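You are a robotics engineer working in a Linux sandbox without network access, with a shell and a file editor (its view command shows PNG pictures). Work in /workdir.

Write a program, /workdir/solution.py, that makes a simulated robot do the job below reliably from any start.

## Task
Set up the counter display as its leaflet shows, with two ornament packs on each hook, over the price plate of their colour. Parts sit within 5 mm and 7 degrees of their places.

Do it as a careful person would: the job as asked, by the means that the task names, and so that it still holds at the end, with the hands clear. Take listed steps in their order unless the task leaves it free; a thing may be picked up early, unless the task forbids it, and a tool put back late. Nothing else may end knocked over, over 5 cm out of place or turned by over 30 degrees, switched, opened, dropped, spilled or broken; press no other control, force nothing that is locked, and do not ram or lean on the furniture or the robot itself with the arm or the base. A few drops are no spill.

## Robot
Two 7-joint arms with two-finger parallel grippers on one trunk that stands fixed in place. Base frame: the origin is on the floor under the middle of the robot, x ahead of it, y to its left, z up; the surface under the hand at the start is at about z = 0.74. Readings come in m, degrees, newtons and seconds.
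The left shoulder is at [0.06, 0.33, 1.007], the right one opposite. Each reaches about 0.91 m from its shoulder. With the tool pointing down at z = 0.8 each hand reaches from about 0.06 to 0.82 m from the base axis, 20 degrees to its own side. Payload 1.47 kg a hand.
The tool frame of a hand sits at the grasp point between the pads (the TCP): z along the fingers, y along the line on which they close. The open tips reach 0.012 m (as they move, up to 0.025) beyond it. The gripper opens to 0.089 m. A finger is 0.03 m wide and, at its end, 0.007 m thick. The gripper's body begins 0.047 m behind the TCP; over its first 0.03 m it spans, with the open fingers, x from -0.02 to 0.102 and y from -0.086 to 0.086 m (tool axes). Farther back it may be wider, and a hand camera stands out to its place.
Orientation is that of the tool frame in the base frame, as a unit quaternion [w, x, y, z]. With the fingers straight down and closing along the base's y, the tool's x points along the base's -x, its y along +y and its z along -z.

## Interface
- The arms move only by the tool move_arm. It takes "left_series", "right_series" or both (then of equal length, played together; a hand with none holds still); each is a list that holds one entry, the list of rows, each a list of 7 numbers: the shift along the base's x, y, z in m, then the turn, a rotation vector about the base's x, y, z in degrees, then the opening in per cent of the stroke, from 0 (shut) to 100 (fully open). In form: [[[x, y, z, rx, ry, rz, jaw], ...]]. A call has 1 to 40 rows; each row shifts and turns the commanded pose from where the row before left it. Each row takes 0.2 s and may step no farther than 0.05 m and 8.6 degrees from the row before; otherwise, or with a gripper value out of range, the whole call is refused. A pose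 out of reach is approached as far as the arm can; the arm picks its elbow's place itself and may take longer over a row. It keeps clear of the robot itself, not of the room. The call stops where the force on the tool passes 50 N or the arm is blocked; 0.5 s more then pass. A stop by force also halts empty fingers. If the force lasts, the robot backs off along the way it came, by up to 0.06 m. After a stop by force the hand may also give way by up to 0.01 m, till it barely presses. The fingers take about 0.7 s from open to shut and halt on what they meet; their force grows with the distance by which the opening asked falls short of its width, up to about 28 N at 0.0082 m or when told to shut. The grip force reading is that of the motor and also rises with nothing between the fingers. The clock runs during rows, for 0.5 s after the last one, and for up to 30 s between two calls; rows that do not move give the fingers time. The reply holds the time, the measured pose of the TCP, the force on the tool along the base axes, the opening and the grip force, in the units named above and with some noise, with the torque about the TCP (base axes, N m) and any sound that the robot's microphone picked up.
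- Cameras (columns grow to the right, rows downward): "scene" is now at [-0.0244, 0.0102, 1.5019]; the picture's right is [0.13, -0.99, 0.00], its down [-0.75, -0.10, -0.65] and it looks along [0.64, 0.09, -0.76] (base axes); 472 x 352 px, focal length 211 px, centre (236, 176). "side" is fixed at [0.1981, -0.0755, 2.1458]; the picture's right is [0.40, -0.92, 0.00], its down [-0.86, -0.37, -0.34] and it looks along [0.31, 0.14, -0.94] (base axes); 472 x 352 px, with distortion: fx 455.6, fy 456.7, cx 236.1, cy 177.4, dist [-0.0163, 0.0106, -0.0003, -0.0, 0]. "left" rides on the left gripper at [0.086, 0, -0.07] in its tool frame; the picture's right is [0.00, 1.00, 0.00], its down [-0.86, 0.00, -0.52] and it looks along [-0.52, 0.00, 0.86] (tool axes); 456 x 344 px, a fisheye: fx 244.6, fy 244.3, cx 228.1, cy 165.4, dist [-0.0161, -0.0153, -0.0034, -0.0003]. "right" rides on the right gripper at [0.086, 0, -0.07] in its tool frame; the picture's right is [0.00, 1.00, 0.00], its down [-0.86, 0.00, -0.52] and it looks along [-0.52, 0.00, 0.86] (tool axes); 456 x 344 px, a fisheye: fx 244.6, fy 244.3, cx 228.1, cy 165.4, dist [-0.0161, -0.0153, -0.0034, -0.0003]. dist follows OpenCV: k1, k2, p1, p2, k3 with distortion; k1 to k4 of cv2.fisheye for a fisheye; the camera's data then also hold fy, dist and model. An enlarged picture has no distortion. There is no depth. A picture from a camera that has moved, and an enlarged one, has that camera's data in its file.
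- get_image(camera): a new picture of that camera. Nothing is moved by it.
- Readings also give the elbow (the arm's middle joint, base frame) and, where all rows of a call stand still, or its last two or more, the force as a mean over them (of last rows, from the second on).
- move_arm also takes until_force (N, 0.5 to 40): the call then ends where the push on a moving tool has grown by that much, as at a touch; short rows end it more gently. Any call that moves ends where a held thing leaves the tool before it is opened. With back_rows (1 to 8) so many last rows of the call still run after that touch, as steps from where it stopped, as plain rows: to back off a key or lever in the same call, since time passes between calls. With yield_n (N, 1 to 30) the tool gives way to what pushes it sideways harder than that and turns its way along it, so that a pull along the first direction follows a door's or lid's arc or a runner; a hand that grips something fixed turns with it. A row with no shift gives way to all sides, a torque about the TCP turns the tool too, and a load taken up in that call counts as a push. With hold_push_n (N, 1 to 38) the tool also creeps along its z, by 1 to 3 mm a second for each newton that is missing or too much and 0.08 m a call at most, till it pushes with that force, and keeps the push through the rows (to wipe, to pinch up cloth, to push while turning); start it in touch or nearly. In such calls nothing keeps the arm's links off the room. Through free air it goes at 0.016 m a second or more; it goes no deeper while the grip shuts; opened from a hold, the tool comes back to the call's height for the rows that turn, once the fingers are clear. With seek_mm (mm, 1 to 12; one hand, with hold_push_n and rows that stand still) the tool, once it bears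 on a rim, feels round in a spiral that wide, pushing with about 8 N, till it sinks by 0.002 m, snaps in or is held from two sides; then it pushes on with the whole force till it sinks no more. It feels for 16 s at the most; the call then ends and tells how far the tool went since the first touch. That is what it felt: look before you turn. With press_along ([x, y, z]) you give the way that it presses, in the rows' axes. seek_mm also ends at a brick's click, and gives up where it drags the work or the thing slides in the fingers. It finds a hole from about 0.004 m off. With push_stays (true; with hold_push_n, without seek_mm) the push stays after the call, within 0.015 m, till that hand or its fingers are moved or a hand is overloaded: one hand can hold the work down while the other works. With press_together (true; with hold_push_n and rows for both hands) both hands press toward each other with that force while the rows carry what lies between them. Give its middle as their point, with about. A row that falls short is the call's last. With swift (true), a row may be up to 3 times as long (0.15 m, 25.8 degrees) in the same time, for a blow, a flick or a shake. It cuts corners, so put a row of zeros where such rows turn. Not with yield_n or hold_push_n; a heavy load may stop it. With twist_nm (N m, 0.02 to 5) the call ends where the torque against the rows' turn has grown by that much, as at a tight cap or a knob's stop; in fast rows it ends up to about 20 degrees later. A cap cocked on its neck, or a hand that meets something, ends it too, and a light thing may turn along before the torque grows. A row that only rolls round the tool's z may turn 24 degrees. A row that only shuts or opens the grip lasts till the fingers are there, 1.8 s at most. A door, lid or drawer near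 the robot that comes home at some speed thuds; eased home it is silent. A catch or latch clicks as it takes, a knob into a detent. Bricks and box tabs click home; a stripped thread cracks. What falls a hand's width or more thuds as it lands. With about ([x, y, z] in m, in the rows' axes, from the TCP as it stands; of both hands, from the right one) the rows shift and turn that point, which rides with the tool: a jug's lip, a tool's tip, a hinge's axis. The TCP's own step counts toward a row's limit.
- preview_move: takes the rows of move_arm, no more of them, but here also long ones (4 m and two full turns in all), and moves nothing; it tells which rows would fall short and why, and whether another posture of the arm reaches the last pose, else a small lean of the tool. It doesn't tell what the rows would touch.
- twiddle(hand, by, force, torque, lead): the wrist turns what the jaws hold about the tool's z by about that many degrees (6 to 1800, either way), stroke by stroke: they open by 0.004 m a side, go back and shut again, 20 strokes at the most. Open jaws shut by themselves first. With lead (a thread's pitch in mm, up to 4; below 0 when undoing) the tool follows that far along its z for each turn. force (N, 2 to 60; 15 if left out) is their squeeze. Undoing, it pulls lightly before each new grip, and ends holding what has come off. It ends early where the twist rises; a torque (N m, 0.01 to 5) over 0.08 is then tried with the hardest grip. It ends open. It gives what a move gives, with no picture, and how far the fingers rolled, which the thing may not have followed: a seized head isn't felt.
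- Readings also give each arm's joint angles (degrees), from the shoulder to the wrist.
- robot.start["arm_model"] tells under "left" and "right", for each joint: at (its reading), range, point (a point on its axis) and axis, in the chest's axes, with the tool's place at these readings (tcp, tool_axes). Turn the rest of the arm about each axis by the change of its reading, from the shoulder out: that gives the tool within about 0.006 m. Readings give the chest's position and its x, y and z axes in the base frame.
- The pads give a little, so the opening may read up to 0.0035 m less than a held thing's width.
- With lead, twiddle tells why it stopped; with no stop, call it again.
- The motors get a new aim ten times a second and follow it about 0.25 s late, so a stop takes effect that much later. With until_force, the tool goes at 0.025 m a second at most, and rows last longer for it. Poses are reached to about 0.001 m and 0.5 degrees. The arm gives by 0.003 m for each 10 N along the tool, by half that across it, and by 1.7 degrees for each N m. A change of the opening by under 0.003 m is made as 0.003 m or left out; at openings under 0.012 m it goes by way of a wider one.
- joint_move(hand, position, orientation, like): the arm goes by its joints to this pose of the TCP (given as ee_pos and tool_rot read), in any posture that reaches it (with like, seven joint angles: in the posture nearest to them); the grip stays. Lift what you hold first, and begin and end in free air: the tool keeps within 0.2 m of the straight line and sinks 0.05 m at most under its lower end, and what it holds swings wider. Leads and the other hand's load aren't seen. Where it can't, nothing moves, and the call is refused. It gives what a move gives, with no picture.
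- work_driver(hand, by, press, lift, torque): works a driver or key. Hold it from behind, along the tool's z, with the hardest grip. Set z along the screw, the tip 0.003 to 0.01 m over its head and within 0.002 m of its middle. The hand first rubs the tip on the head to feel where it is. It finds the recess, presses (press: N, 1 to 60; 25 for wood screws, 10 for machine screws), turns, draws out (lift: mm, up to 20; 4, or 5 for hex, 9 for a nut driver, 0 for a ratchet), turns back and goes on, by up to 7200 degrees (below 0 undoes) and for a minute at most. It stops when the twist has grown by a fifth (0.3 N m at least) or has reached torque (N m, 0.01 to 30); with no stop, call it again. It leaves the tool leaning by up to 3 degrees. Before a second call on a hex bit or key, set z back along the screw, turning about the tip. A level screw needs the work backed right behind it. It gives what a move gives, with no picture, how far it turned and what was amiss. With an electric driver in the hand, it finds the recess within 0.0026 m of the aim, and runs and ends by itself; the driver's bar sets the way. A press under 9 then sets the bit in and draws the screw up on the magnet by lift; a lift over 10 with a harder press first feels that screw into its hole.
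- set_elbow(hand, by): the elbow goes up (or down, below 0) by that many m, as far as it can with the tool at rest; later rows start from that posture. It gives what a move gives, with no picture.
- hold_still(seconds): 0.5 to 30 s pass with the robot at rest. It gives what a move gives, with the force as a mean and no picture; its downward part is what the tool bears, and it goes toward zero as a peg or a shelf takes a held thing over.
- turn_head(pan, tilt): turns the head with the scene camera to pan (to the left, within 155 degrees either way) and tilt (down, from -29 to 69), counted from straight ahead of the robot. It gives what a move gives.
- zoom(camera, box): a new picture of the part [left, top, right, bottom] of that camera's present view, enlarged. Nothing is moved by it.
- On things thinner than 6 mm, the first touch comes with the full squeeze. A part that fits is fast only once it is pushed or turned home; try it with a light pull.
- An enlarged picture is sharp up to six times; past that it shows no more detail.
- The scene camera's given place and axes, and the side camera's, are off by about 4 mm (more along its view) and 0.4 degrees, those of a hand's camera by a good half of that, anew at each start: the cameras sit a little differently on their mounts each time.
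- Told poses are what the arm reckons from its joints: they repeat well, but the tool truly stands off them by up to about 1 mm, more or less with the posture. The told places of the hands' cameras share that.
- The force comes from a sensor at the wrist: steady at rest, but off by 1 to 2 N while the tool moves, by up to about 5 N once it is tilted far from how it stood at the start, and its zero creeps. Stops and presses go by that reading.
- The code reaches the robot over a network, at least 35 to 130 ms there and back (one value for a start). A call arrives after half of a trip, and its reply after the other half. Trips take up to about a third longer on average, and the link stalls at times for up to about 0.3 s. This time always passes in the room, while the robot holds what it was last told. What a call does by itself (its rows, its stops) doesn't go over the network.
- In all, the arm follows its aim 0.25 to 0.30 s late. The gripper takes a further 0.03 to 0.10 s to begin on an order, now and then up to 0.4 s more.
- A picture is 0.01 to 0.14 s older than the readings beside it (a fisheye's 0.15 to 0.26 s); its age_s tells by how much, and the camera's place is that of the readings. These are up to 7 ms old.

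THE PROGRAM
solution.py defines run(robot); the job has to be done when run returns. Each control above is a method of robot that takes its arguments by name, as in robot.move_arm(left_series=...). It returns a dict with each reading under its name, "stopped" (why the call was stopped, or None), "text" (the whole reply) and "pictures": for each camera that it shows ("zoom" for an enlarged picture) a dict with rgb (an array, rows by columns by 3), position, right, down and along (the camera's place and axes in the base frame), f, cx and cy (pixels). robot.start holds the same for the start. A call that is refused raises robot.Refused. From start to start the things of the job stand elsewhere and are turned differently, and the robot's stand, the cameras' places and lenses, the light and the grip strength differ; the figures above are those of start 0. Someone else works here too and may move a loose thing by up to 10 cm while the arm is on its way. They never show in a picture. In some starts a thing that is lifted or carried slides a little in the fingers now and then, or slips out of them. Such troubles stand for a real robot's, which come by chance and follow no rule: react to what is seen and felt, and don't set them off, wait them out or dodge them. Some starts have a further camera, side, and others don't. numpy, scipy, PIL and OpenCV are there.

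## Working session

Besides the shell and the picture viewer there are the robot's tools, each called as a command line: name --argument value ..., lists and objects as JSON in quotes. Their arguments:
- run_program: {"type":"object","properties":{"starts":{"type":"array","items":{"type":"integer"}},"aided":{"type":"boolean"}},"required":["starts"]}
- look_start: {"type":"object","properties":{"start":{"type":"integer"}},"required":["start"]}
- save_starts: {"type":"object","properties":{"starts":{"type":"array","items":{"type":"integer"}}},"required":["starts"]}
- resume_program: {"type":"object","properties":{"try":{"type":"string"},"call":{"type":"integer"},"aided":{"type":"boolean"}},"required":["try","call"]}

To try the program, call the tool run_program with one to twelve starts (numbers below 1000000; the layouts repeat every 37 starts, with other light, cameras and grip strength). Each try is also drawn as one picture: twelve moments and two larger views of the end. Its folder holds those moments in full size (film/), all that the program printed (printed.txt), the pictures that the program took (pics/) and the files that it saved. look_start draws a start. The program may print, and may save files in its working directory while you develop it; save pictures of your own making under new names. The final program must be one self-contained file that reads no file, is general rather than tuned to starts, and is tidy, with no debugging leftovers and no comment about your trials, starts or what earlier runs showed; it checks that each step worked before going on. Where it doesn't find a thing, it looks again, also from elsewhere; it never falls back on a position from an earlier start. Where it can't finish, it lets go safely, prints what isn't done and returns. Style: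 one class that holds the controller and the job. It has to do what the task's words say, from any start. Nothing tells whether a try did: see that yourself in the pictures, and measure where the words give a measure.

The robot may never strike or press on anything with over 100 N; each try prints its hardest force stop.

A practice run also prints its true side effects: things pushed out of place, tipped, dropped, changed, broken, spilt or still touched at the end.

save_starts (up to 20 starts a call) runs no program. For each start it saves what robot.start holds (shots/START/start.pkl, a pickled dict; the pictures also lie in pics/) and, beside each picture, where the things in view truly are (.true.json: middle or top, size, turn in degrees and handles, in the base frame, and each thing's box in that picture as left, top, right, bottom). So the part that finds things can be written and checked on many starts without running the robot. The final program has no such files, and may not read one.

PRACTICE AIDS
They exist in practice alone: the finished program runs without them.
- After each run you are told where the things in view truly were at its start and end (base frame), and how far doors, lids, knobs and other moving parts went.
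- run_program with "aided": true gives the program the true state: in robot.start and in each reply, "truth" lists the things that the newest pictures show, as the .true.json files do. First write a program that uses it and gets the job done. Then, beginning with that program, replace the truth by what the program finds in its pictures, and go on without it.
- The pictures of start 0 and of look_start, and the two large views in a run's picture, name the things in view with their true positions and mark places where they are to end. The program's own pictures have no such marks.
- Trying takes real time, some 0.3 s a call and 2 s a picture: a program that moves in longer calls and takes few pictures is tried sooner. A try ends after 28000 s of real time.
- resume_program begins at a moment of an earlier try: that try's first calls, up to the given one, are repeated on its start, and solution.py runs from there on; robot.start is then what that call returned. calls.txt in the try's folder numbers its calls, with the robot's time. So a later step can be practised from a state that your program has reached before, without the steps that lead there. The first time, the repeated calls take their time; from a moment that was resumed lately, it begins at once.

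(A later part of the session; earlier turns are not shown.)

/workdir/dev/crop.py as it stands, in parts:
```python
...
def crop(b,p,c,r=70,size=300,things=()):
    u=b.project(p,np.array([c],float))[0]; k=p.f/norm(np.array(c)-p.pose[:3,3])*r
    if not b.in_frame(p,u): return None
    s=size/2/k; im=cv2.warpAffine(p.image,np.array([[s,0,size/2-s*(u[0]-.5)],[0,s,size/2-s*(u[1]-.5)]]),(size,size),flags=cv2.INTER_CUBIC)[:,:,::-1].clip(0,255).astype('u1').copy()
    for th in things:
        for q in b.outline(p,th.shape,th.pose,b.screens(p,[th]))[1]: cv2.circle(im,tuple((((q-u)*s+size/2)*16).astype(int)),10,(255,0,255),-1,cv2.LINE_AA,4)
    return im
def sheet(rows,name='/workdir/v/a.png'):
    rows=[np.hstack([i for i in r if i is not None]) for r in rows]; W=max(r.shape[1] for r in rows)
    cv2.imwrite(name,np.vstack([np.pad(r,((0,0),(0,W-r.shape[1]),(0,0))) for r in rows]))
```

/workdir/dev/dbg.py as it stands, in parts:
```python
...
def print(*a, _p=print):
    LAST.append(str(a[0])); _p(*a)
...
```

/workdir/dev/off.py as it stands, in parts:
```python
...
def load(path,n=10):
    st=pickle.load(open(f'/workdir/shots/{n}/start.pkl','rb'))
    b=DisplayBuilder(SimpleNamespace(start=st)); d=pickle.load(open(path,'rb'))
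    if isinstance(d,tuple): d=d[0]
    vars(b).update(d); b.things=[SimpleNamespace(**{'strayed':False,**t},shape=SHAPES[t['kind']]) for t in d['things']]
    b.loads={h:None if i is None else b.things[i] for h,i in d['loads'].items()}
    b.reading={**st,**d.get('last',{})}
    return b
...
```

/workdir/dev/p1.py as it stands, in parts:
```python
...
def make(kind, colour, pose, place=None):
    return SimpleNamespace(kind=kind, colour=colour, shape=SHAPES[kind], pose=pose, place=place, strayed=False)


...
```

```bash
cd /workdir/dev; cat dbg.py; cat drop.txt; cat ../sm.sh ../lg.sh ../ov.py; cat off.py crop.py
```

```text
import pickle, time, traceback
DROP = {}
np.set_printoptions(suppress=True, precision=2, linewidth=200)
LOG = []
def log(*a):
    LOG.append(' '.join(str(x) for x in a))
    open('log.txt', 'w').write('\n'.join(LOG) + '\n')
def yaw_(T): return np.degrees(np.arctan2(T[1, 0], T[0, 0]))
LAST = []
def print(*a, _p=print):
    LAST.append(str(a[0])); _p(*a)
class Spy:
    def __init__(s, r): s.r = r; s.start = r.start; s.Refused = r.Refused; s.n = s.refused = 0; s.pics = 0; s.times = {}
    def __getattr__(s, name):
        def f(**k):
            t = time.time()
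            try: rep = getattr(s.r, name)(**k)
            except s.r.Refused as e:
                s.n += 1; s.refused += 1; log('  REFUSED', name, str(e)[:150]); raise
            s.times.setdefault(name, []).append(time.time() - t)
            s.n += 1; s.pics += name in ('zoom', 'get_image')
            return rep
        return f
class Debug(DisplayBuilder):
    shot = 0
    def overlay(self, pics, things, tag):
        ims = []
        for p in pics:
            im = cv2.resize(p.image[:, :, ::-1].clip(0, 255).astype('u1'), None, fx=1, fy=1)
            told = p.pose; p.pose = getattr(p, 'fitted', told) if tag != 'search' else told
            for th in things:
                for u in self.outline(p, th.shape, th.pose, self.screens(p, [th]))[1]:
                    cv2.circle(im, tuple(((u - .5) * 16).astype(int)), 8, (255, 0, 255), -1, cv2.LINE_AA, 4)
            ims.append(im); p.pose = told
        if ims:
            h = max(i.shape[0] for i in ims); self.shot += 1
            cv2.imwrite('o%03d_%s.jpg' % (self.shot, tag), np.hstack([np.pad(i, ((0, h - i.shape[0]), (0, 0), (0, 0))) for i in ims]))
    def fit(self, pictures, members, reach, **k):
        before = [m[0].pose for m in members]
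        r = super().fit(pictures, members, reach, **k)
        if not self.quiet:
            self.overlay(pictures, [m[0] for m in members], members[0][0].kind)
            if self.all_fit and len(members) > 3: log('  shares', ' '.join('%s %.2f/%.2f' % (m[0].kind[:2], s, m[0].seen) for m, s in zip(members, r)))
            members = members[:1] if len(members) > 6 else members[:3]
            log('  fit o%d' % self.shot, ' ; '.join('%s %.2f/%.2f %s' % (m[0].kind, s, m[0].seen, np.round(difference(np.eye(4), inverse(b) @ m[0].pose), 1)) for m, s, b in zip(members, r, before)), 'wob', np.round([norm(p.fitted[:3, 3] - p.pose[:3, 3]) for p in pictures], 1))
            if k.get('mounts'): log('  mounts', [(c, difference(np.eye(4), self.mounts[c])) for c in k['mounts']])
        return r
    quiet = False
    def find(self, *a, **k):
        q, self.quiet = self.quiet, True
        try: return super().find(*a, **k)
        finally: self.quiet = q
    def check_loose(self, pictures, things):
        q, self.quiet = self.quiet, True
        try: r = super().check_loose(pictures, things)
        finally: self.quiet = q
        gone = [t for t in things if not any(t is x for x in self.things)]
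        if gone: self.overlay(pictures, things, 'search'); log('  gone o%d' % self.shot, [(t.kind, round(t.seen, 2)) for t in gone])
        return r
    def dump(self, name, pictures, *more):
        pickle.dump((self.state(), [{**{k: v for k, v in vars(p).items() if k != 'maps'}, 'image': p.image.clip(0, 255).astype('u1')} for p in pictures], *more), open('%s%04d.pkl' % (name, self.robot.n), 'wb'))
    def search(self, pictures, entries):
        self.dump('search', pictures)
        old = list(self.things); super().search(pictures, entries); self.overlay(pictures, self.things, 'search')
        log('search o%d' % self.shot, 'missing', self.missing(), 'weak', [(t.kind, np.round(t.pose[:3, 3]), *map(float, t.why[:3])) for t in self.things if not any(t is x for x in old) and (t.why[0] < .68 or len(old) > 5)])
    def suggest(self, *a):
        q, self.quiet = self.quiet, True
        try: return super().suggest(*a)
        finally: self.quiet = q
    def pin_down(self, pictures, thing):
        self.dump('pin', pictures, (thing.kind, thing.colour, thing.pose)); a = middle_of(thing); t = time.process_time()
        q, self.quiet = self.quiet, True
        r = super().pin_down(pictures, thing); self.quiet = q
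        self.overlay(pictures, [thing], 'search'); log('  PIN o%d' % self.shot, thing.kind, np.round(a), '->', np.round(middle_of(thing)), 'up', np.round(thing.pose[2, :3], 2), 'merit %.2f cpu %.0f' % (r, time.process_time() - t))
        return r
    def orient(self, pictures, thing, **k):
        a = thing.pose; super().orient(pictures, thing, **k)
        if norm(difference(a, thing.pose)) > 5 and not self.quiet: log('  ORIENT', thing.kind, np.round(difference(np.eye(4), inverse(a) @ thing.pose)[3:]))
    def check_load(self, hand):
        load = self.loads[hand]
        todo = DROP.get(START, {})
        if load and load.kind in todo and self.swung and self.tool(hand)[2, 3] > 790 and norm((self.tool(hand)[:3, 3] - self.all('base')[0].pose[:3, 3])[:2]) < todo[load.kind]:
            todo.pop(load.kind); log('  DROP', np.round(self.tool(hand)[:3, 3])); j = self.jaws[hand]; self.grip(hand, load.width + 15); self.robot.hold_still(seconds=1); self.grip(hand, j)
        self.swung = False
        super().check_load(hand)
    swung = False
    def check_built(self, pictures, parts):
        self.all_fit = True
        r = super().check_built(pictures, parts); self.all_fit = False
        log('  misfit', [(t.kind[:2], *np.round(self.misfit(t), 1).tolist()) for t in (parts if len(parts) > 3 else parts[:1]) if t.place is not None and any(t is x for x in self.things)], r)
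        return r
    all_fit = False
    def inspect(self):
        pickle.dump(self.state(), open('state%04d.pkl' % self.robot.n, 'wb'))
        log('== #%d t%.0f inspect' % (self.robot.n, self.reading['time_s'])); return super().inspect()
    def find_in_hand(self, *a):
        r = super().find_in_hand(*a)
        if r > 3.5: log('  SLIDE %.1f' % r)
        return r
    def take_stock(self):
        log('** #%d SETBACK' % self.robot.n, LAST[-1], np.round([self.tool(h)[:3, 3] for h in SIDES]).tolist()); pickle.dump(self.state(), open('upset%04d.pkl' % self.robot.n, 'wb'))
        self.upsets = getattr(self, 'upsets', 0) + 1
        if self.upsets > 6 + 2 * DROPS: raise KeyboardInterrupt
        return super().take_stock()
    def push_home(self, hand, home, cameras):
        n = self.robot.n; r = super().push_home(hand, home, cameras)
        if self.robot.n > n + 1: log('  ROCKED', self.robot.n - n, r, round(self.tool(hand)[2, 3] - home[2, 3], 1))
        return r
    def drag(self, plan):
        log(' DRAG', plan.hand, plan.thing.kind, np.round(middle_of(plan.thing)), np.round(plan.move), np.round(plan.tool[:3, 2], 2)); return super().drag(plan)
    def move_aside(self, plan):
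        log(' aside', plan.thing.kind, np.round(plan.target[:2, 3]), 'up', np.round(plan.target[2, :3], 1)); return super().move_aside(plan)
    def glide(self, hand, poses, **k):
        n = self.robot.n
        r = super().glide(hand, poses, **k)
        if r and not VERBOSE: log('   #%d stop%s %.1f' % (self.robot.n, k.get('until_force', ''), norm(difference(poses[-1], self.tool(hand))[:3])), '' if 'force on the tool' in r else r[:80])
        if VERBOSE: log('   #%d glide' % self.robot.n, hand[0], 'err', difference(poses[-1], self.tool(hand)), 'F', self.reading[hand + '_contact_force'], str(r)[:60] if r else '')
        return r
    def grip(self, hand, opening):
        super().grip(hand, opening)
        if VERBOSE or opening in (0, 41, 15): log('   #%d grip' % self.robot.n, hand[0], opening, self.opening(hand), self.reading[hand + '_gripper_force'])
    def swing(self, hand, joints):
        self.swung = True; q = self.joints(hand); n = self.robot.refused
        try: super().swing(hand, joints)
        finally:
            if self.robot.refused > n: log('   from', hand[0], np.round(q), 'to', np.round(joints), np.round(self.links(hand, joints)[3][:3, 3]))
        if abs(self.joints(hand) - joints)[[1, 3, 5]].max() > 12: log('   swing off', hand[0], np.round(joints), np.round(self.joints(hand)))
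    def state(self):
        d = {k: v for k, v in vars(self).items() if k not in ('robot', 'reading', 'grip_tables', 'lenses', 'debug')}
        d['last'] = {k: v for k, v in self.reading.items() if k != 'pictures'}
        d['things'] = [{k: v for k, v in vars(t).items() if k != 'shape'} for t in self.things]
        d['loads'] = {h: next((i for i, t in enumerate(self.things) if t is l), None) for h, l in self.loads.items()}
        return d
    def restore(self, d):
        vars(self).update(d)
        self.things = [SimpleNamespace(**{'strayed': False, **t}, shape=SHAPES[t['kind']]) for t in d['things']]
        self.loads = {h: None if i is None else self.things[i] for h, i in d['loads'].items()}
    def fill(self, kind, key):
        pickle.dump(self.state(), open('state%04d.pkl' % self.robot.n, 'wb'))
        log('== #%d t%.0f cpu%.0f real%.0f' % (self.robot.n, self.reading['time_s'], time.process_time(), time.time() - T0), kind, key)
        if STOP and (kind, key) == STOP: raise KeyboardInterrupt
        return super().fill(kind, key)
    def pick(self, plan):
        T = plan.thing.pose @ plan.frame
        log(' pick', plan.hand, plan.thing.kind, np.round(plan.thing.pose[:3, 3]), 'w', plan.width, 'tilt %.0f cost %.1f' % (np.degrees(np.arccos(-T[2, 2])), plan.cost), 'tcp', np.round(plan.frame[:3, 3]))
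        return super().pick(plan)
    def get_bearings(self):
        if RESUME:
            import base64, zlib
            self.restore(pickle.loads(zlib.decompress(base64.b64decode(RESUME)))); self.robot.n = RESUME_AT + 3
        else: super().get_bearings()
def run(robot):
    global T0, START
    START = round(robot.start['left_ee_pos'][0] * 1e4)
    global DROPS; DROPS = len(DROP.get(START, ()))
    T0 = time.time(); spy = Spy(robot)
    if RESUME:
        spy.start = {**robot.start, 'pictures': {c: robot.get_image(camera=c)['pictures'][c] for c in ('scene', 'left', 'right')}}
        if 'arm_model' not in spy.start: spy.start['arm_model'] = ARM_MODEL
    b = Debug(spy)
    try: b.run()
    except KeyboardInterrupt: pass
    except Exception: tb = [l.strip() for l in traceback.format_exc().splitlines() if '~' not in l and '^' not in l]; log('EXC', ' | '.join(tb[-5:])); print(tb[-1])
    log('END #%d pics %d t%.0f cpu%.0f real%.0f' % (spy.n, spy.pics, b.reading['time_s'], time.process_time(), time.time() - T0))
    log({k: (len(v), round(sum(v))) for k, v in spy.times.items()})
    for t in b.things: log('  ', t.kind, t.colour, t.place, np.round(apply(t.pose, t.shape.middle), 1), round(yaw_(t.pose), 1))
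    print(LOG[-len(b.things) - 2])
DROP = {4464: {'upright': 260, 'hook': 120}, 4231: {'bar': 150, 'plate': 200}, 4298: {'bar': 300, 'pack': 130}, 3974: {'hook': 200, 'plate': 130}, 4451: {'upright': 400, 'pack': 200}, 4655: {'hook': 100, 'pack': 400}, 4517: {'plate': 300, 'upright': 150}, 4504: {'pack': 150, 'hook': 300}}
#!/bin/bash
/workdir/lg.sh "$1" "${2:-.}" 300 | grep -v "fit o\|mounts\| grip " | sed 's/array(//g; s/np.float64//g; s/ cpu[0-9]* real[0-9]*//; s/ tcp.*//; s/ misfit \[(.[a-z]*., / mis/; s/))\]$//' | cut -c1-200 | awk '/^(==|##|\*\*|END|EXC)/{printf "\n%s", $0; next} {printf " |%s", $0}'; echo
#!/bin/bash
# lg.sh run_glob [from-regex] 
for d in /workdir/runs/$1; do echo "## $d"; sed -n "/${2:-.}/,\$p" $d/log.txt | sed '/^{/,$d' | sed 's/stopped in row.*/STOP/; s/  */ /g; s/-0\. /0 /g; s/-0\.\]/0]/g; s/\. / /g; s/\[ /[/g; s/ \]/]/g' | cut -c1-${3:-220}; done
import cv2,numpy as np,sys,glob
d=glob.glob(f'/workdir/runs/{int(sys.argv[1].split("_")[0]):03d}_*{sys.argv[1].split("_")[1] if "_" in sys.argv[1] else ""}')[0]; k=float(sys.argv[2]); ims=[]
for n in sys.argv[3:]:
    im=cv2.imread(glob.glob(f'{d}/o{int(n):03d}_*')[0]); im=cv2.resize(im,None,fx=k,fy=k,interpolation=cv2.INTER_AREA if k<1 else cv2.INTER_CUBIC); cv2.putText(im,n,(3,18),0,.6,(0,0,255),2); ims.append(im)
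W=max(1370,max(i.shape[1] for i in ims)); rows=[[]]
for i in ims:
    if sum(x.shape[1] for x in rows[-1])+i.shape[1]>W: rows.append([])
    rows[-1].append(i)
rows=[np.hstack([np.pad(i,((0,max(x.shape[0] for x in r)-i.shape[0]),(0,0),(0,0))) for i in r]) for r in rows]; W=max(r.shape[1] for r in rows)
cv2.imwrite('/workdir/v/a.png',np.vstack([np.pad(r,((0,0),(0,W-r.shape[1]),(0,0))) for r in rows]))
import pickle,os,time,sys
os.environ['OMP_NUM_THREADS']='1'
exec(''.join(open(f'/workdir/dev/p{i}.py').read() for i in(1,2,3,4)))
np.set_printoptions(suppress=True, precision=2, linewidth=200)
def load(path,n=10):
    st=pickle.load(open(f'/workdir/shots/{n}/start.pkl','rb'))
    b=DisplayBuilder(SimpleNamespace(start=st)); d=pickle.load(open(path,'rb'))
    if isinstance(d,tuple): d=d[0]
    vars(b).update(d); b.things=[SimpleNamespace(**{'strayed':False,**t},shape=SHAPES[t['kind']]) for t in d['things']]
    b.loads={h:None if i is None else b.things[i] for h,i in d['loads'].items()}
    b.reading={**st,**d.get('last',{})}
    return b
def setq(b,hand,q):
    T=b.links(hand,np.array(q,float))[3]; b.reading[hand+'_joint angles']=list(q); b.reading[hand+'_ee_pos']=T[:3,3]/1000
    b.reading[hand+'_tool_rot']=np.roll(Rotation.from_matrix(T[:3,:3]).as_quat(),1)
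exec(open('/workdir/dev/off.py').read())
import glob
def pics_of(path):
    d,pics=pickle.load(open(path,'rb'))
    return [SimpleNamespace(**{**p,'image':p['image'].astype(np.float32),'maps':{}}) for p in pics]
def crop(b,p,c,r=70,size=300,things=()):
    u=b.project(p,np.array([c],float))[0]; k=p.f/norm(np.array(c)-p.pose[:3,3])*r
    if not b.in_frame(p,u): return None
    s=size/2/k; im=cv2.warpAffine(p.image,np.array([[s,0,size/2-s*(u[0]-.5)],[0,s,size/2-s*(u[1]-.5)]]),(size,size),flags=cv2.INTER_CUBIC)[:,:,::-1].clip(0,255).astype('u1').copy()
    for th in things:
        for q in b.outline(p,th.shape,th.pose,b.screens(p,[th]))[1]: cv2.circle(im,tuple((((q-u)*s+size/2)*16).astype(int)),10,(255,0,255),-1,cv2.LINE_AA,4)
    return im
def sheet(rows,name='/workdir/v/a.png'):
    rows=[np.hstack([i for i in r if i is not None]) for r in rows]; W=max(r.shape[1] for r in rows)
    cv2.imwrite(name,np.vstack([np.pad(r,((0,0),(0,W-r.shape[1]),(0,0))) for r in rows]))
```

```bash
cd /workdir; ./sm.sh "025_start7" | cut -c1-900 | head -60
```

```text
## /workdir/runs/025_start7 |search o4 missing [] weak []
== #78 t84 upright -1 | pick left upright [595 147 745.] w 20 tilt 0 cost 1.7 | DROP [549 43 961.]
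** #93 SETBACK Setback: the upright slipped out of the left hand [[549.0, 43.0, 961.0], [299.0, -619.0, 1082.0]] | misfit [] True |search o8 missing [('upright', 'pale')] weak [] | PIN o10 upright [666 110 750.] -> [668 111 750.] up [0.01 1 0] merit 0.71 cpu 19 | ORIENT upright [0 180 0]
== #120 t179 upright -1 | aside upright [650 25.] up [0 0 1.] | pick left upright [739 132 750.] w 20 tilt 30 cost 6.9 | #142 stop2.5 4.7  | ORIENT upright [0 0 180.]
== #147 t248 upright -1 | pick left upright [650 25 740.] w 20 tilt 15 cost 1.8 | ORIENT upright [0 0 90.]
== #155 t270 upright -1 | pick right upright [650 26 740.] w 20 tilt 15 cost 1.8 | ORIENT upright [0 0 -90.]
== #165 t295 upright -1 | pick left upright [651 26 740.] w 20 tilt 15 cost 1.8 | ORIENT upright [0 0 90.]
== #174 t318 upright -1 | pick right upright [650 27 740.] w 20 tilt 15 cost 1.8 | ORIENT upright [0 0 -90.]
== #184 t341 upright -1 | pick left upright [649 25 740.] w 20 tilt 15 cost 1.8 | ORIENT upright [0 0 90.]
== #194 t362 upright -1 | pick right upright [650 26 740.] w 20 tilt 15 cost 1.8 | ORIENT upright [0 0 90.]
== #204 t383 upright -1 | pick left upright [649 25 740.] w 20 tilt 15 cost 1.8 | #234 stop1.5 36.0  | #237 stop1.5 36.2  | #240 stop1.5 35.9  | #243 stop1.5 1.9  | mis0.4, 0.5)] True | ORIENT upright [0 0 180.]
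** #248 SETBACK Setback: the upright sits askew [[570.0, 44.0, 958.0], [522.0, -63.0, 892.0]] | misfit [] True |search o25 missing [] weak [] | aside upright [650 25.] up [0 0 1.] | pick left upright [549 44 752.] w 20 tilt 15 cost 3.6 | ORIENT upright [0 0 -90.] | aside upright [650 25.] up [0 0 1.] | pick right upright [550 44 752.] w 20 tilt 15 cost 3.6 | #296 stop2.5 3.2  | ORIENT upright [0 0 180.]
== #301 t537 upright -1 | pick left upright [650 24 740.] w 20 tilt 15 cost 1.8 | ORIENT upright [0 0 -90.]
== #309 t558 upright -1 | pick left upright [651 24 740.] w 20 tilt 15 cost 1.8 | ORIENT upright [0 0 90.]
== #316 t573 upright -1 | pick left upright [651 25 740.] w 20 tilt 15 cost 1.8 | ORIENT upright [0 0 90.]
END #326 pics 114 t594
```

```bash
cd /workdir; ls runs/025_start7 | grep -v "^o" | head -60; ls runs/025_start7/film; cat runs/025_start7/printed.txt | head -30
```

```text
calls.txt
film
film.png
log.txt
pics
pin0120.pkl
printed.txt
search0078.pkl
search0108.pkl
search0265.pkl
solution.py
state0078.pkl
state0120.pkl
state0147.pkl
state0155.pkl
state0165.pkl
state0174.pkl
state0184.pkl
state0194.pkl
state0204.pkl
state0301.pkl
state0309.pkl
state0316.pkl
upset0093.pkl
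upset0248.pkl
00_0s.png
01_31s.png
02_54s.png
03_73s.png
04_123s.png
05_151s.png
06_221s.png
07_279s.png
08_351s.png
09_415s.png
10_498s.png
11_594s.png
Setback: the upright slipped out of the left hand.
Setback: the upright sits askew.
Not done: the upright for place -1.
Not done: the upright for place 1.
Not done: the bar for place 0.
Not done: the hook for place blue.
Not done: the hook for place red.
Not done: the hook for place green.
Not done: the plate for place blue.
Not done: the plate for place red.
Not done: the plate for place green.
Not done: the pack for place ('blue', 0).
Not done: the pack for place ('red', 0).
Not done: the pack for place ('green', 0).
Not done: the pack for place ('blue', 1).
Not done: the pack for place ('red', 1).
Not done: the pack for place ('green', 1).
The display is not finished.
END #326 pics 114 t594 cpu223 real1047
```

```bash
cd /workdir; ls runs/025_start7 | grep "^o" | tr '\n' ' '; cat > dev/t_or.py <<'E'
exec(open('/workdir/dev/crop.py').read())
def pin(path):
    d,pics,(kind,colour,pose)=pickle.load(open(path,'rb'))
    b=load(path)
    return b,[SimpleNamespace(**{**p,'image':p['image'].astype(np.float32),'maps':{}}) for p in pics],make(kind,colour,pose)
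E
cd dev; python3 - <<'E'
exec(open('t_or.py').read())
b,pics,t=pin('/workdir/runs/025_start7/pin0120.pkl')
print([ (p.size,p.f,p.pose[:3,3].round()) for p in pics])
sheet([[p.image[:,:,::-1].astype('u1') for p in pics]])
E
```

```text
o001_base.jpg o002_base.jpg o003_leaflet.jpg o004_search.jpg o005_base.jpg o006_upright.jpg o007_base.jpg o008_search.jpg o009_upright.jpg o010_search.jpg o011_upright.jpg o012_upright.jpg o013_upright.jpg o014_upright.jpg o015_upright.jpg o016_upright.jpg o017_upright.jpg o018_upright.jpg o019_upright.jpg o020_upright.jpg o021_upright.jpg o022_upright.jpg o023_upright.jpg o024_base.jpg o025_search.jpg o026_upright.jpg o027_upright.jpg o028_upright.jpg o029_upright.jpg o030_upright.jpg o031_upright.jpg o032_upright.jpg [(array([456, 456]), 361.0, array([597.,  70., 952.])), (array([456, 456]), 268.4, array([672., 242., 928.])), (array([456, 456]), 261.0, array([574., -56., 853.]))]
```

View /workdir/v/a.png

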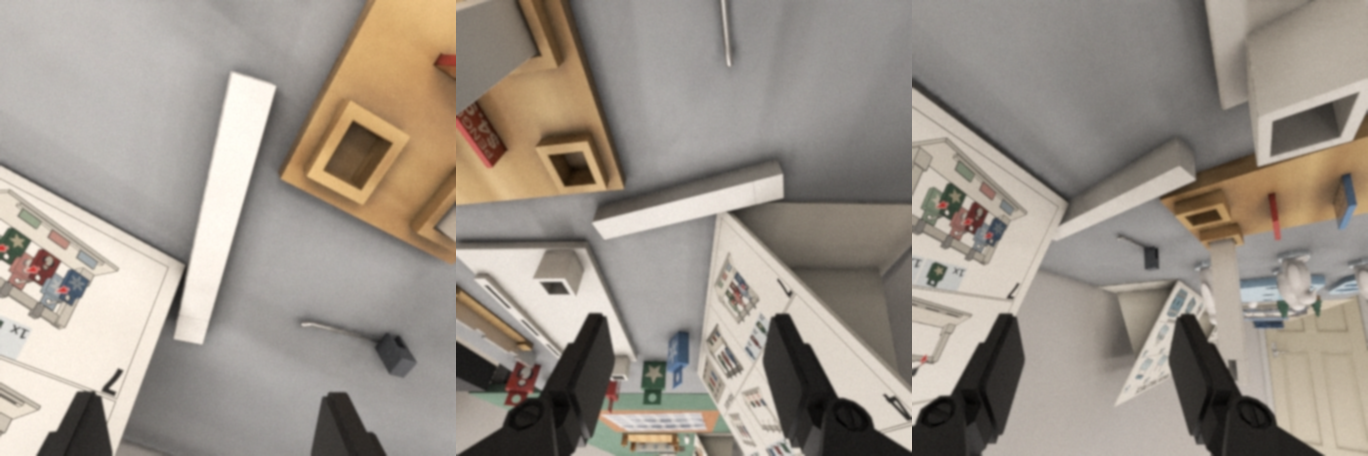

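```bash
cd /workdir; python3 ov.py 25_7 0.72 11 12 13 14 15 16 19 23
```

```text
(no output)
```

View /workdir/v/a.png

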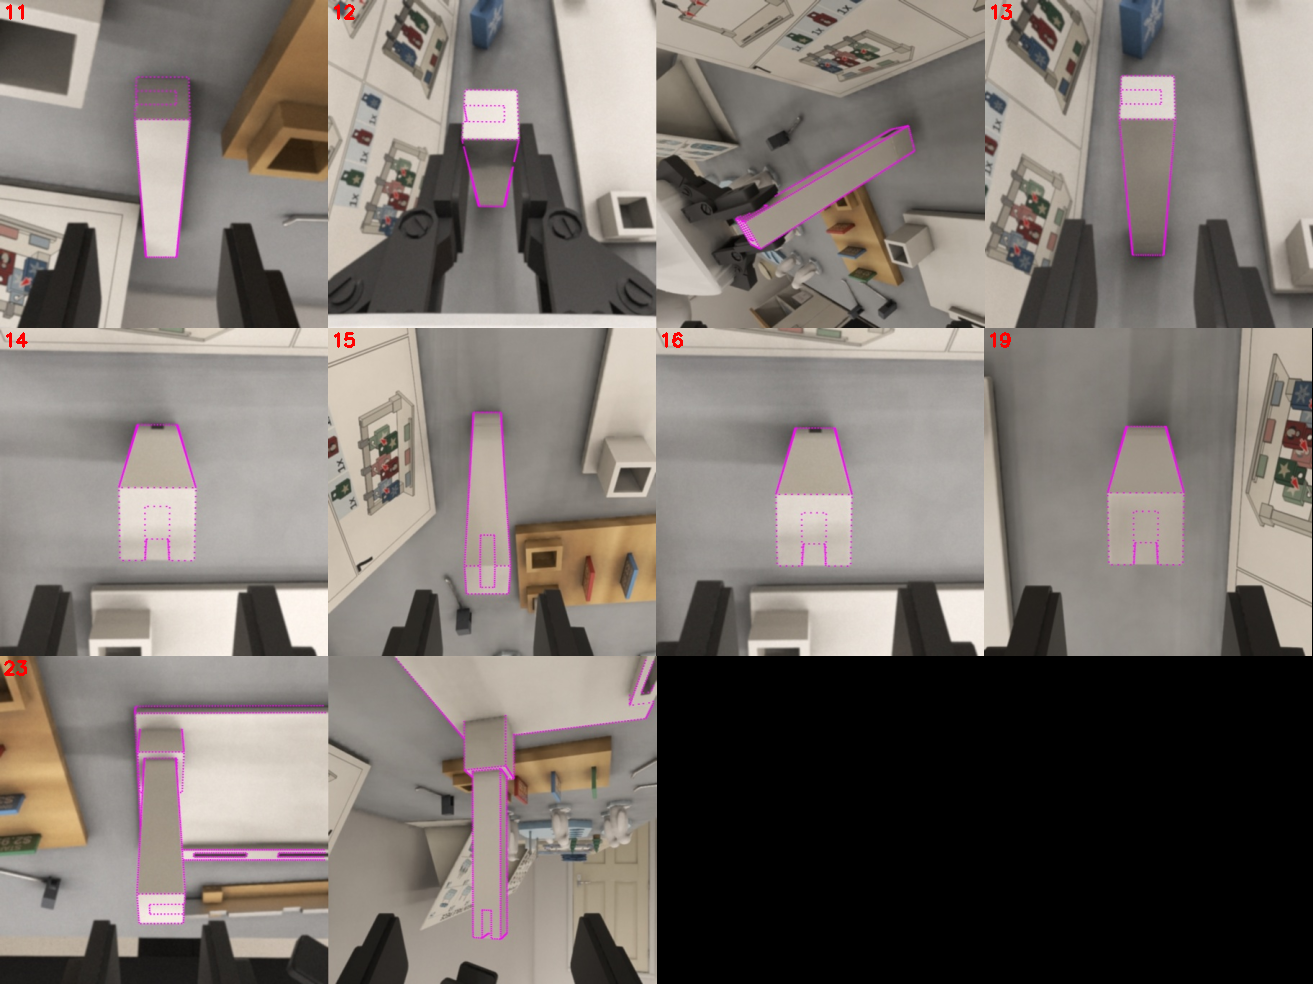

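```bash
cd /workdir; ./sm.sh "025_start9" | cut -c1-700 | head -40; ./sm.sh "025_start13" | cut -c1-700 | head -40
```

```text
## /workdir/runs/025_start9 |search o4 missing [('hook', 'dark')] weak [] | PIN o6 hook [650 541 755.] -> [651 540 754.] up [0 0.01 1] merit 0.68 cpu 17 | PIN o7 hook [795 443 755.] -> [797 444 754.] up [0.01 -0.01 1] merit 0.70 cpu 18 | PIN o8 hook [975 350 753.] -> [991 334 735.] up [-0.97 -0.21 0.1] merit 0.09 cpu 14 | PIN o9 hook [642 348 766.] -> [649 352 757.] up [-0.53 0.76 0.37] merit 0.26 cpu 19 | PIN o10 hook [653 541 755.] -> [652 540 753.] up [0 0 1.] merit 0.69 cpu 15 | PIN o11 hook [830 357 755.] -> [849 345 737.] up [0.98 -0.04 -0.18] merit 0.00 cpu 14 | PIN o12 hook [977 414 748.] -> [1001 431 742.] up [-0.42 0.53 0.74] merit 0.36 cpu 12 | PIN o13 hook [767 199 757.] -> [763 
== #241 t523 upright -1 | pick left upright [730 393 745.] w 20 tilt 15 cost 1.8 | DROP [648 376 1113.]
** #254 SETBACK Setback: the upright slipped out of the left hand [[647.0, 377.0, 1114.0], [300.0, -618.0, 1082.0]] | misfit [] True | gone o17 [('hook', (0.73 |search o18 missing [('upright', 'pale'), ('hook', 'dark')] weak [] | PIN o20 upright [643 522 750.] -> [641 523 753.] up [-1 0.02 0.04] merit 0.82 cpu 13 | ORIENT upright [-180 0 0] | PIN o21 hook [372 534 753.] -> [386 560 743.] up [-0.9 -0.08 0.44] merit 0.31 cpu 14 | PIN o22 hook [372 534 753.] -> [390 520 750.] up [-0.78 0 0.63] merit 0.28 cpu 12 | PIN o23 hook [796 443 755.] -> [795 443 754.] up [0 0.01 1] merit 0.70 cpu 18 | PIN o24 hook [665 549 755.] -> [665 549 755.] up [-0.02 0.01 1] merit 0.73 cpu 18
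== #376 t855 upright -1 | pick left upright [650 597 753.] w 20 tilt 45 cost 3.3 | #401 stop1.5 36.0  | #404 stop1.5 35.8  | #407 stop1.5 36.0  | #410 stop1.5 35.9  | #413 stop1.5 36.3  | #416 stop1.5 35.7  | #419 stop1.5 35.8  | #422 stop1.5 36.0  | #425 stop1.5 36.1  | #428 stop1.5 35.9 
== #429 t953 upright -1 | #440 stop1.5 36.1  | #443 stop1.5 36.0  | #446 stop1.5 36.2  | #449 stop1.5 35.9  | #452 stop1.5 36.1  | #455 stop1.5 36.0  | #458 stop1.5 35.8  | #461 stop1.5 36.1  | #464 stop1.5 36.1  | #467 stop1.5 35.8 
== #468 t998 upright -1 | #479 stop1.5 36.3  | #482 stop1.5 36.0  | #485 stop1.5 35.9  | #488 stop1.5 36.1  | #491 stop1.5 36.1  | #494 stop1.5 35.7  | #497 stop1.5 36.1  | #500 stop1.5 36.2  | #503 stop1.5 36.3  | #506 stop1.5 35.9 
== #507 t1042 upright -1 | #518 stop1.5 35.8  | #521 stop1.5 36.0  | #524 stop1.5 36.0  | #527 stop1.5 36.1  | #530 stop1.5 36.0  | #533 stop1.5 6.2  | mis0.9, 0.8)] True | ORIENT upright [0 0 -90.]
** #539 SETBACK Setback: the upright sits askew [[678.0, 327.0, 938.0], [643.0, 137.0, 886.0]] | misfit [] True |search o36 missing [] weak [] | aside upright [525 -75.] up [0 0 1.] | pick left upright [674 246 752.] w 20 tilt 1 cost 3.5 | ORIENT upright [0 0 180.] | aside upright [525 -75.] up [0 0 1.] | pick left upright [674 248 752.] w 20 tilt 1 cost 3.5 | aside upright [525 -75.] up [0 0 1.] | pick left upright [674 250 752.] w 20 tilt 1 cost 3.5
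** #575 SETBACK Setback: the upright is not where it was [[674.0, 253.0, 962.0], [300.0, -618.0, 1083.0]] | misfit [] True |search o41 missing [('upright', 'pale')] weak []
== #589 t1140 upright 1 | pick left upright [727 323 745.] w 20 tilt 15 cost 1.9 | #602 stop10 19.7 
** #602 SETBACK Setback: the left arm stopped: STOP | misfit [] True |search o45 missing [] weak []
== #618 t1184 upright 1 | #622 stop10 19.1 
** #622 SETBACK Setback: the left arm stopped: STOP | misfit [] True |search o47 missing [] weak []
== #638 t1209 upright 1 | #642 stop10 20.4 
** #642 SETBACK Setback: the left arm stopped: STOP | misfit [] True |search o49 missing [] weak []
== #658 t1236 upright 1 | #662 stop10 20.4 
** #662 SETBACK Setback: the left arm stopped: STOP | misfit [] True |search o51 missing [] weak []
== #678 t1264 upright 1 | #682 stop10 20.4 
** #682 SETBACK Setback: the left arm stopped: STOP | misfit [] True |search o53 missing [] weak []
== #698 t1289 upright 1 | #702 stop10 21.0 
** #702 SETBACK Setback: the left arm stopped: STOP | misfit [] True |search o55 missing [] weak []
== #718 t1315 upright 1 | #722 stop10 21.2 
** #722 SETBACK Setback: the left arm stopped: STOP | misfit [] True |search o57 missing [] weak []
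== #738 t1340 upright 1 | #741 stop10 21.5 
** #741 SETBACK Setback: the left arm stopped: STOP
END #741 pics 280 t1353

## /workdir/runs/025_start13 |search o4 missing [] weak []
== #81 t83 upright -1 | pick left upright [670 175 745.] w 20 tilt 0 cost 1.7 | DROP [576 37 962.]
** #95 SETBACK Setback: the upright slipped out of the left hand [[576.0, 37.0, 962.0], [300.0, -619.0, 1083.0]] | misfit [] True |search o8 missing [('upright', 'pale')] weak [] | PIN o10 upright [569 144 763.] -> [561 137 774.] up [0.02 0.97 -0.24] merit 0.64 cpu 22 | PIN o11 upright [593 101 750.] -> [577 97 754.] up [0.91 0.33 0.24] merit 0.55 cpu 18 | PIN o12 upright [560 117 750.] -> [565 112 781.] up [0.15 0.96 0.24] merit 0.66 cpu 20 | PIN o13 upright [484 -22 762.] -> [481 -55 744.] up [-0.58 -0.82 0] merit 0.76 cpu 19 | PIN o14 upright [712 -15 815.] -> [722 -7 819.] up [0.86 0.41 -0.3] merit 0.48 cpu 15 | PIN o15 upright [738 -35 815.] -> [758 -37 831.] up [-0.01 0.09 1] merit 0.5
== #229 t464 upright -1 | pick left upright [556 184 762.] w 20 tilt 16 cost 2.6 | #253 stop1.5 35.6  | #256 stop1.5 35.6  | #259 stop1.5 35.7  | #262 stop1.5 35.6  | #265 stop1.5 35.4  | #268 stop1.5 35.4  | #271 stop1.5 35.6  | #274 stop1.5 35.7  | #277 stop1.5 35.7  | #280 stop1.5 35.5 
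== #281 t562 upright -1 | mis0.5, 0.3)] True | ORIENT upright [0 0 -90.]
** #297 SETBACK Setback: the upright sits askew [[574.0, 112.0, 910.0], [606.0, -67.0, 892.0]] | misfit [] True |search o24 missing [] weak [] | aside upright [400 175.] up [0 0 1.] | pick right upright [574 36 752.] w 20 tilt 0 cost 3.6 | ORIENT upright [0 0 180.] | aside upright [400 175.] up [0 0 1.] | pick right upright [576 38 752.] w 20 tilt 0 cost 3.6 | ORIENT upright [0 0 180.] | aside upright [400 175.] up [0 0 1.] | pick right upright [574 37 752.] w 20 tilt 0 cost 3.6 | ORIENT upright [0 0 180.] | aside upright [400 175.] up [0 0 1.] | pick right upright [575 38 752.] w 20 tilt 0 cost 3.6 | #353 stop2.5 3.4 
== #358 t675 upright -1 | pick left upright [398 175 740.] w 20 tilt 15 cost 1.8 | ORIENT upright [0 0 90.]
== #369 t700 upright -1 | pick left upright [399 175 740.] w 20 tilt 15 cost 1.8 | ORIENT upright [0 0 -90.]
== #375 t715 upright -1 | pick left upright [400 175 740.] w 20 tilt 15 cost 1.8 | ORIENT upright [0 0 90.]
== #381 t729 upright -1 | pick left upright [398 175 740.] w 20 tilt 15 cost 1.8 | ORIENT upright [0 0 -90.]
== #387 t744 upright -1 | pick left upright [400 176 740.] w 20 tilt 15 cost 1.8 | ORIENT upright [0 0 90.]
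== #393 t758 upright -1 | pick left upright [399 175 740.] w 20 tilt 15 cost 1.8 | ORIENT upright [0 0 90.]
== #399 t772 upright -1 | pick right upright [399 175 740.] w 20 tilt 0 cost 1.7 | ORIENT upright [0 0 180.]
END #414 pics 149 t807
```

```bash
cd /workdir; grep -n "fit o\|PIN\|==\|\*\*" runs/025_start9/log.txt | sed -n 18,50p | cut -c1-260; python3 ov.py 25_9 0.7 20 25 26 27 34
```

```text
29:  fit o19 upright 0.41/0.60 [ 0.   0.1 -0.   0.8 -0.1 -1. ] wob [0.3]
30:  PIN o20 upright [643. 522. 750.] -> [641. 523. 753.] up [-1.    0.02  0.04] merit 0.82 cpu 13
32:  PIN o21 hook [372. 534. 753.] -> [386. 560. 743.] up [-0.9  -0.08  0.44] merit 0.31 cpu 14
33:  PIN o22 hook [372. 534. 753.] -> [390. 520. 750.] up [-0.78  0.    0.63] merit 0.28 cpu 12
34:  PIN o23 hook [796. 443. 755.] -> [795. 443. 754.] up [0.   0.01 1.  ] merit 0.70 cpu 18
35:  PIN o24 hook [665. 549. 755.] -> [665. 549. 755.] up [-0.02  0.01  1.  ] merit 0.73 cpu 18
36:== #376 t855 cpu548 real1515 upright -1
38:  fit o25 upright 0.73/0.55 [-0.   0.4  0.2  0.1  0.   0. ] wob [1.6]
40:  fit o26 upright 0.80/0.94 [-2.2 -0.8 -1.4 -0.3  1.6 -0.8] wob [0.6 1.3]
41:  fit o27 upright 0.83/1.37 [-2.5 -1.  -1.3 -0.3  1.9 -0.8] ; base 0.86/1.17 [-1.2  0.5 -0.  -0.  -0.  -0.1] wob [1.  1.6 1.4 1.4]
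52:== #429 t953 cpu551 real1607 upright -1
53:  fit o28 upright 0.83/0.95 [-0.4  0.1 -0.3  0.   0.5  0.1] wob [1.  0.9]
54:  fit o29 upright 0.83/1.32 [-0.7  0.2  0.1  0.   1.   0.3] ; base 0.86/1.15 [-0.2  0.1  0.  -0.  -0.  -0. ] wob [0.5 1.  0.9 1. ]
65:== #468 t998 cpu552 real1656 upright -1
66:  fit o30 upright 0.80/0.95 [ 0.6  0.2 -0.3  0.1 -0.3  0.1] wob [0.9 1. ]
67:  fit o31 upright 0.86/1.32 [-0.2  0.3 -0.1  0.1 -0.3  0.2] ; base 0.88/1.16 [ 0.1 -0.1 -0.  -0.  -0.   0. ] wob [0.7 1.2 1.2 1.3]
78:== #507 t1042 cpu553 real1703 upright -1
79:  fit o32 upright 0.83/0.95 [ 0.5 -0.1 -0.4 -0.1 -0.1  0. ] wob [1.  0.8]
80:  fit o33 upright 0.84/1.32 [ 0.   0.  -0.   0.  -0.1  0.1] ; base 0.89/1.16 [ 0.  0. -0. -0. -0.  0.] wob [0.7 1.2 1.2 1.4]
87:  fit o34 upright 0.80/0.92 [ 0.2  0.2 -0.2  0.7 -0.8 -0.6] ; base 0.85/0.70 [ 0.2  0.1  0.1 -0.   0.  -0.1] wob [1.3 1.2]
90:** #539 SETBACK Setback: the upright sits askew. [[678.0, 327.0, 938.0], [643.0, 137.0, 886.0]]
91:  fit o35 base 0.95/0.78 [-0.   0.1  0.  -0.   0.   0. ] wob [1.4]
96:  fit o37 upright 0.77/0.46 [-0.2  0.1 -0.   0.  -0.  -0.4] wob [0.3]
100:  fit o38 upright 0.57/0.61 [ 0.4 -0.6 -0.   0.  -0.   0.4] wob [0.1]
103:  fit o39 upright 0.48/0.47 [-0.2 -1.7 -0.   0.  -0.   0.8] wob [2.5]
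104:** #575 SETBACK Setback: the upright is not where it was. [[674.0, 253.0, 962.0], [300.0, -618.0, 1083.0]]
105:  fit o40 base 0.93/0.80 [ 0.   0.1  0.  -0.   0.  -0. ] wob [1.4]
108:  fit o42 upright 0.72/0.60 [-0.2  0.  -0.   0.1  0.1 -0.5] wob [0.2]
109:== #589 t1140 cpu580 real1823 upright 1
111:  fit o43 upright 0.96/0.50 [-0.5  0.6 -0.   0.  -0.   0.4] wob [0.1]
114:** #602 SETBACK Setback: the left arm stopped: stopped in row 3 (left hand): the force on the tool changed by as much as was asked; the commanded pose now lies on the row's line, as far along as the tool got. [[658.0, -4.0, 957.0], [300.0, -619.0, 1083.0]]
115:  fit o44 base 0.95/0.78 [ 0.3  0.   0.  -0.   0.  -0. ] ; upright 0.71/0.60 [-0.1  0.  -0.  -0.   0.  -0.5] wob [1.3]
118:== #618 t1184 cpu588 real1878 upright 1
```

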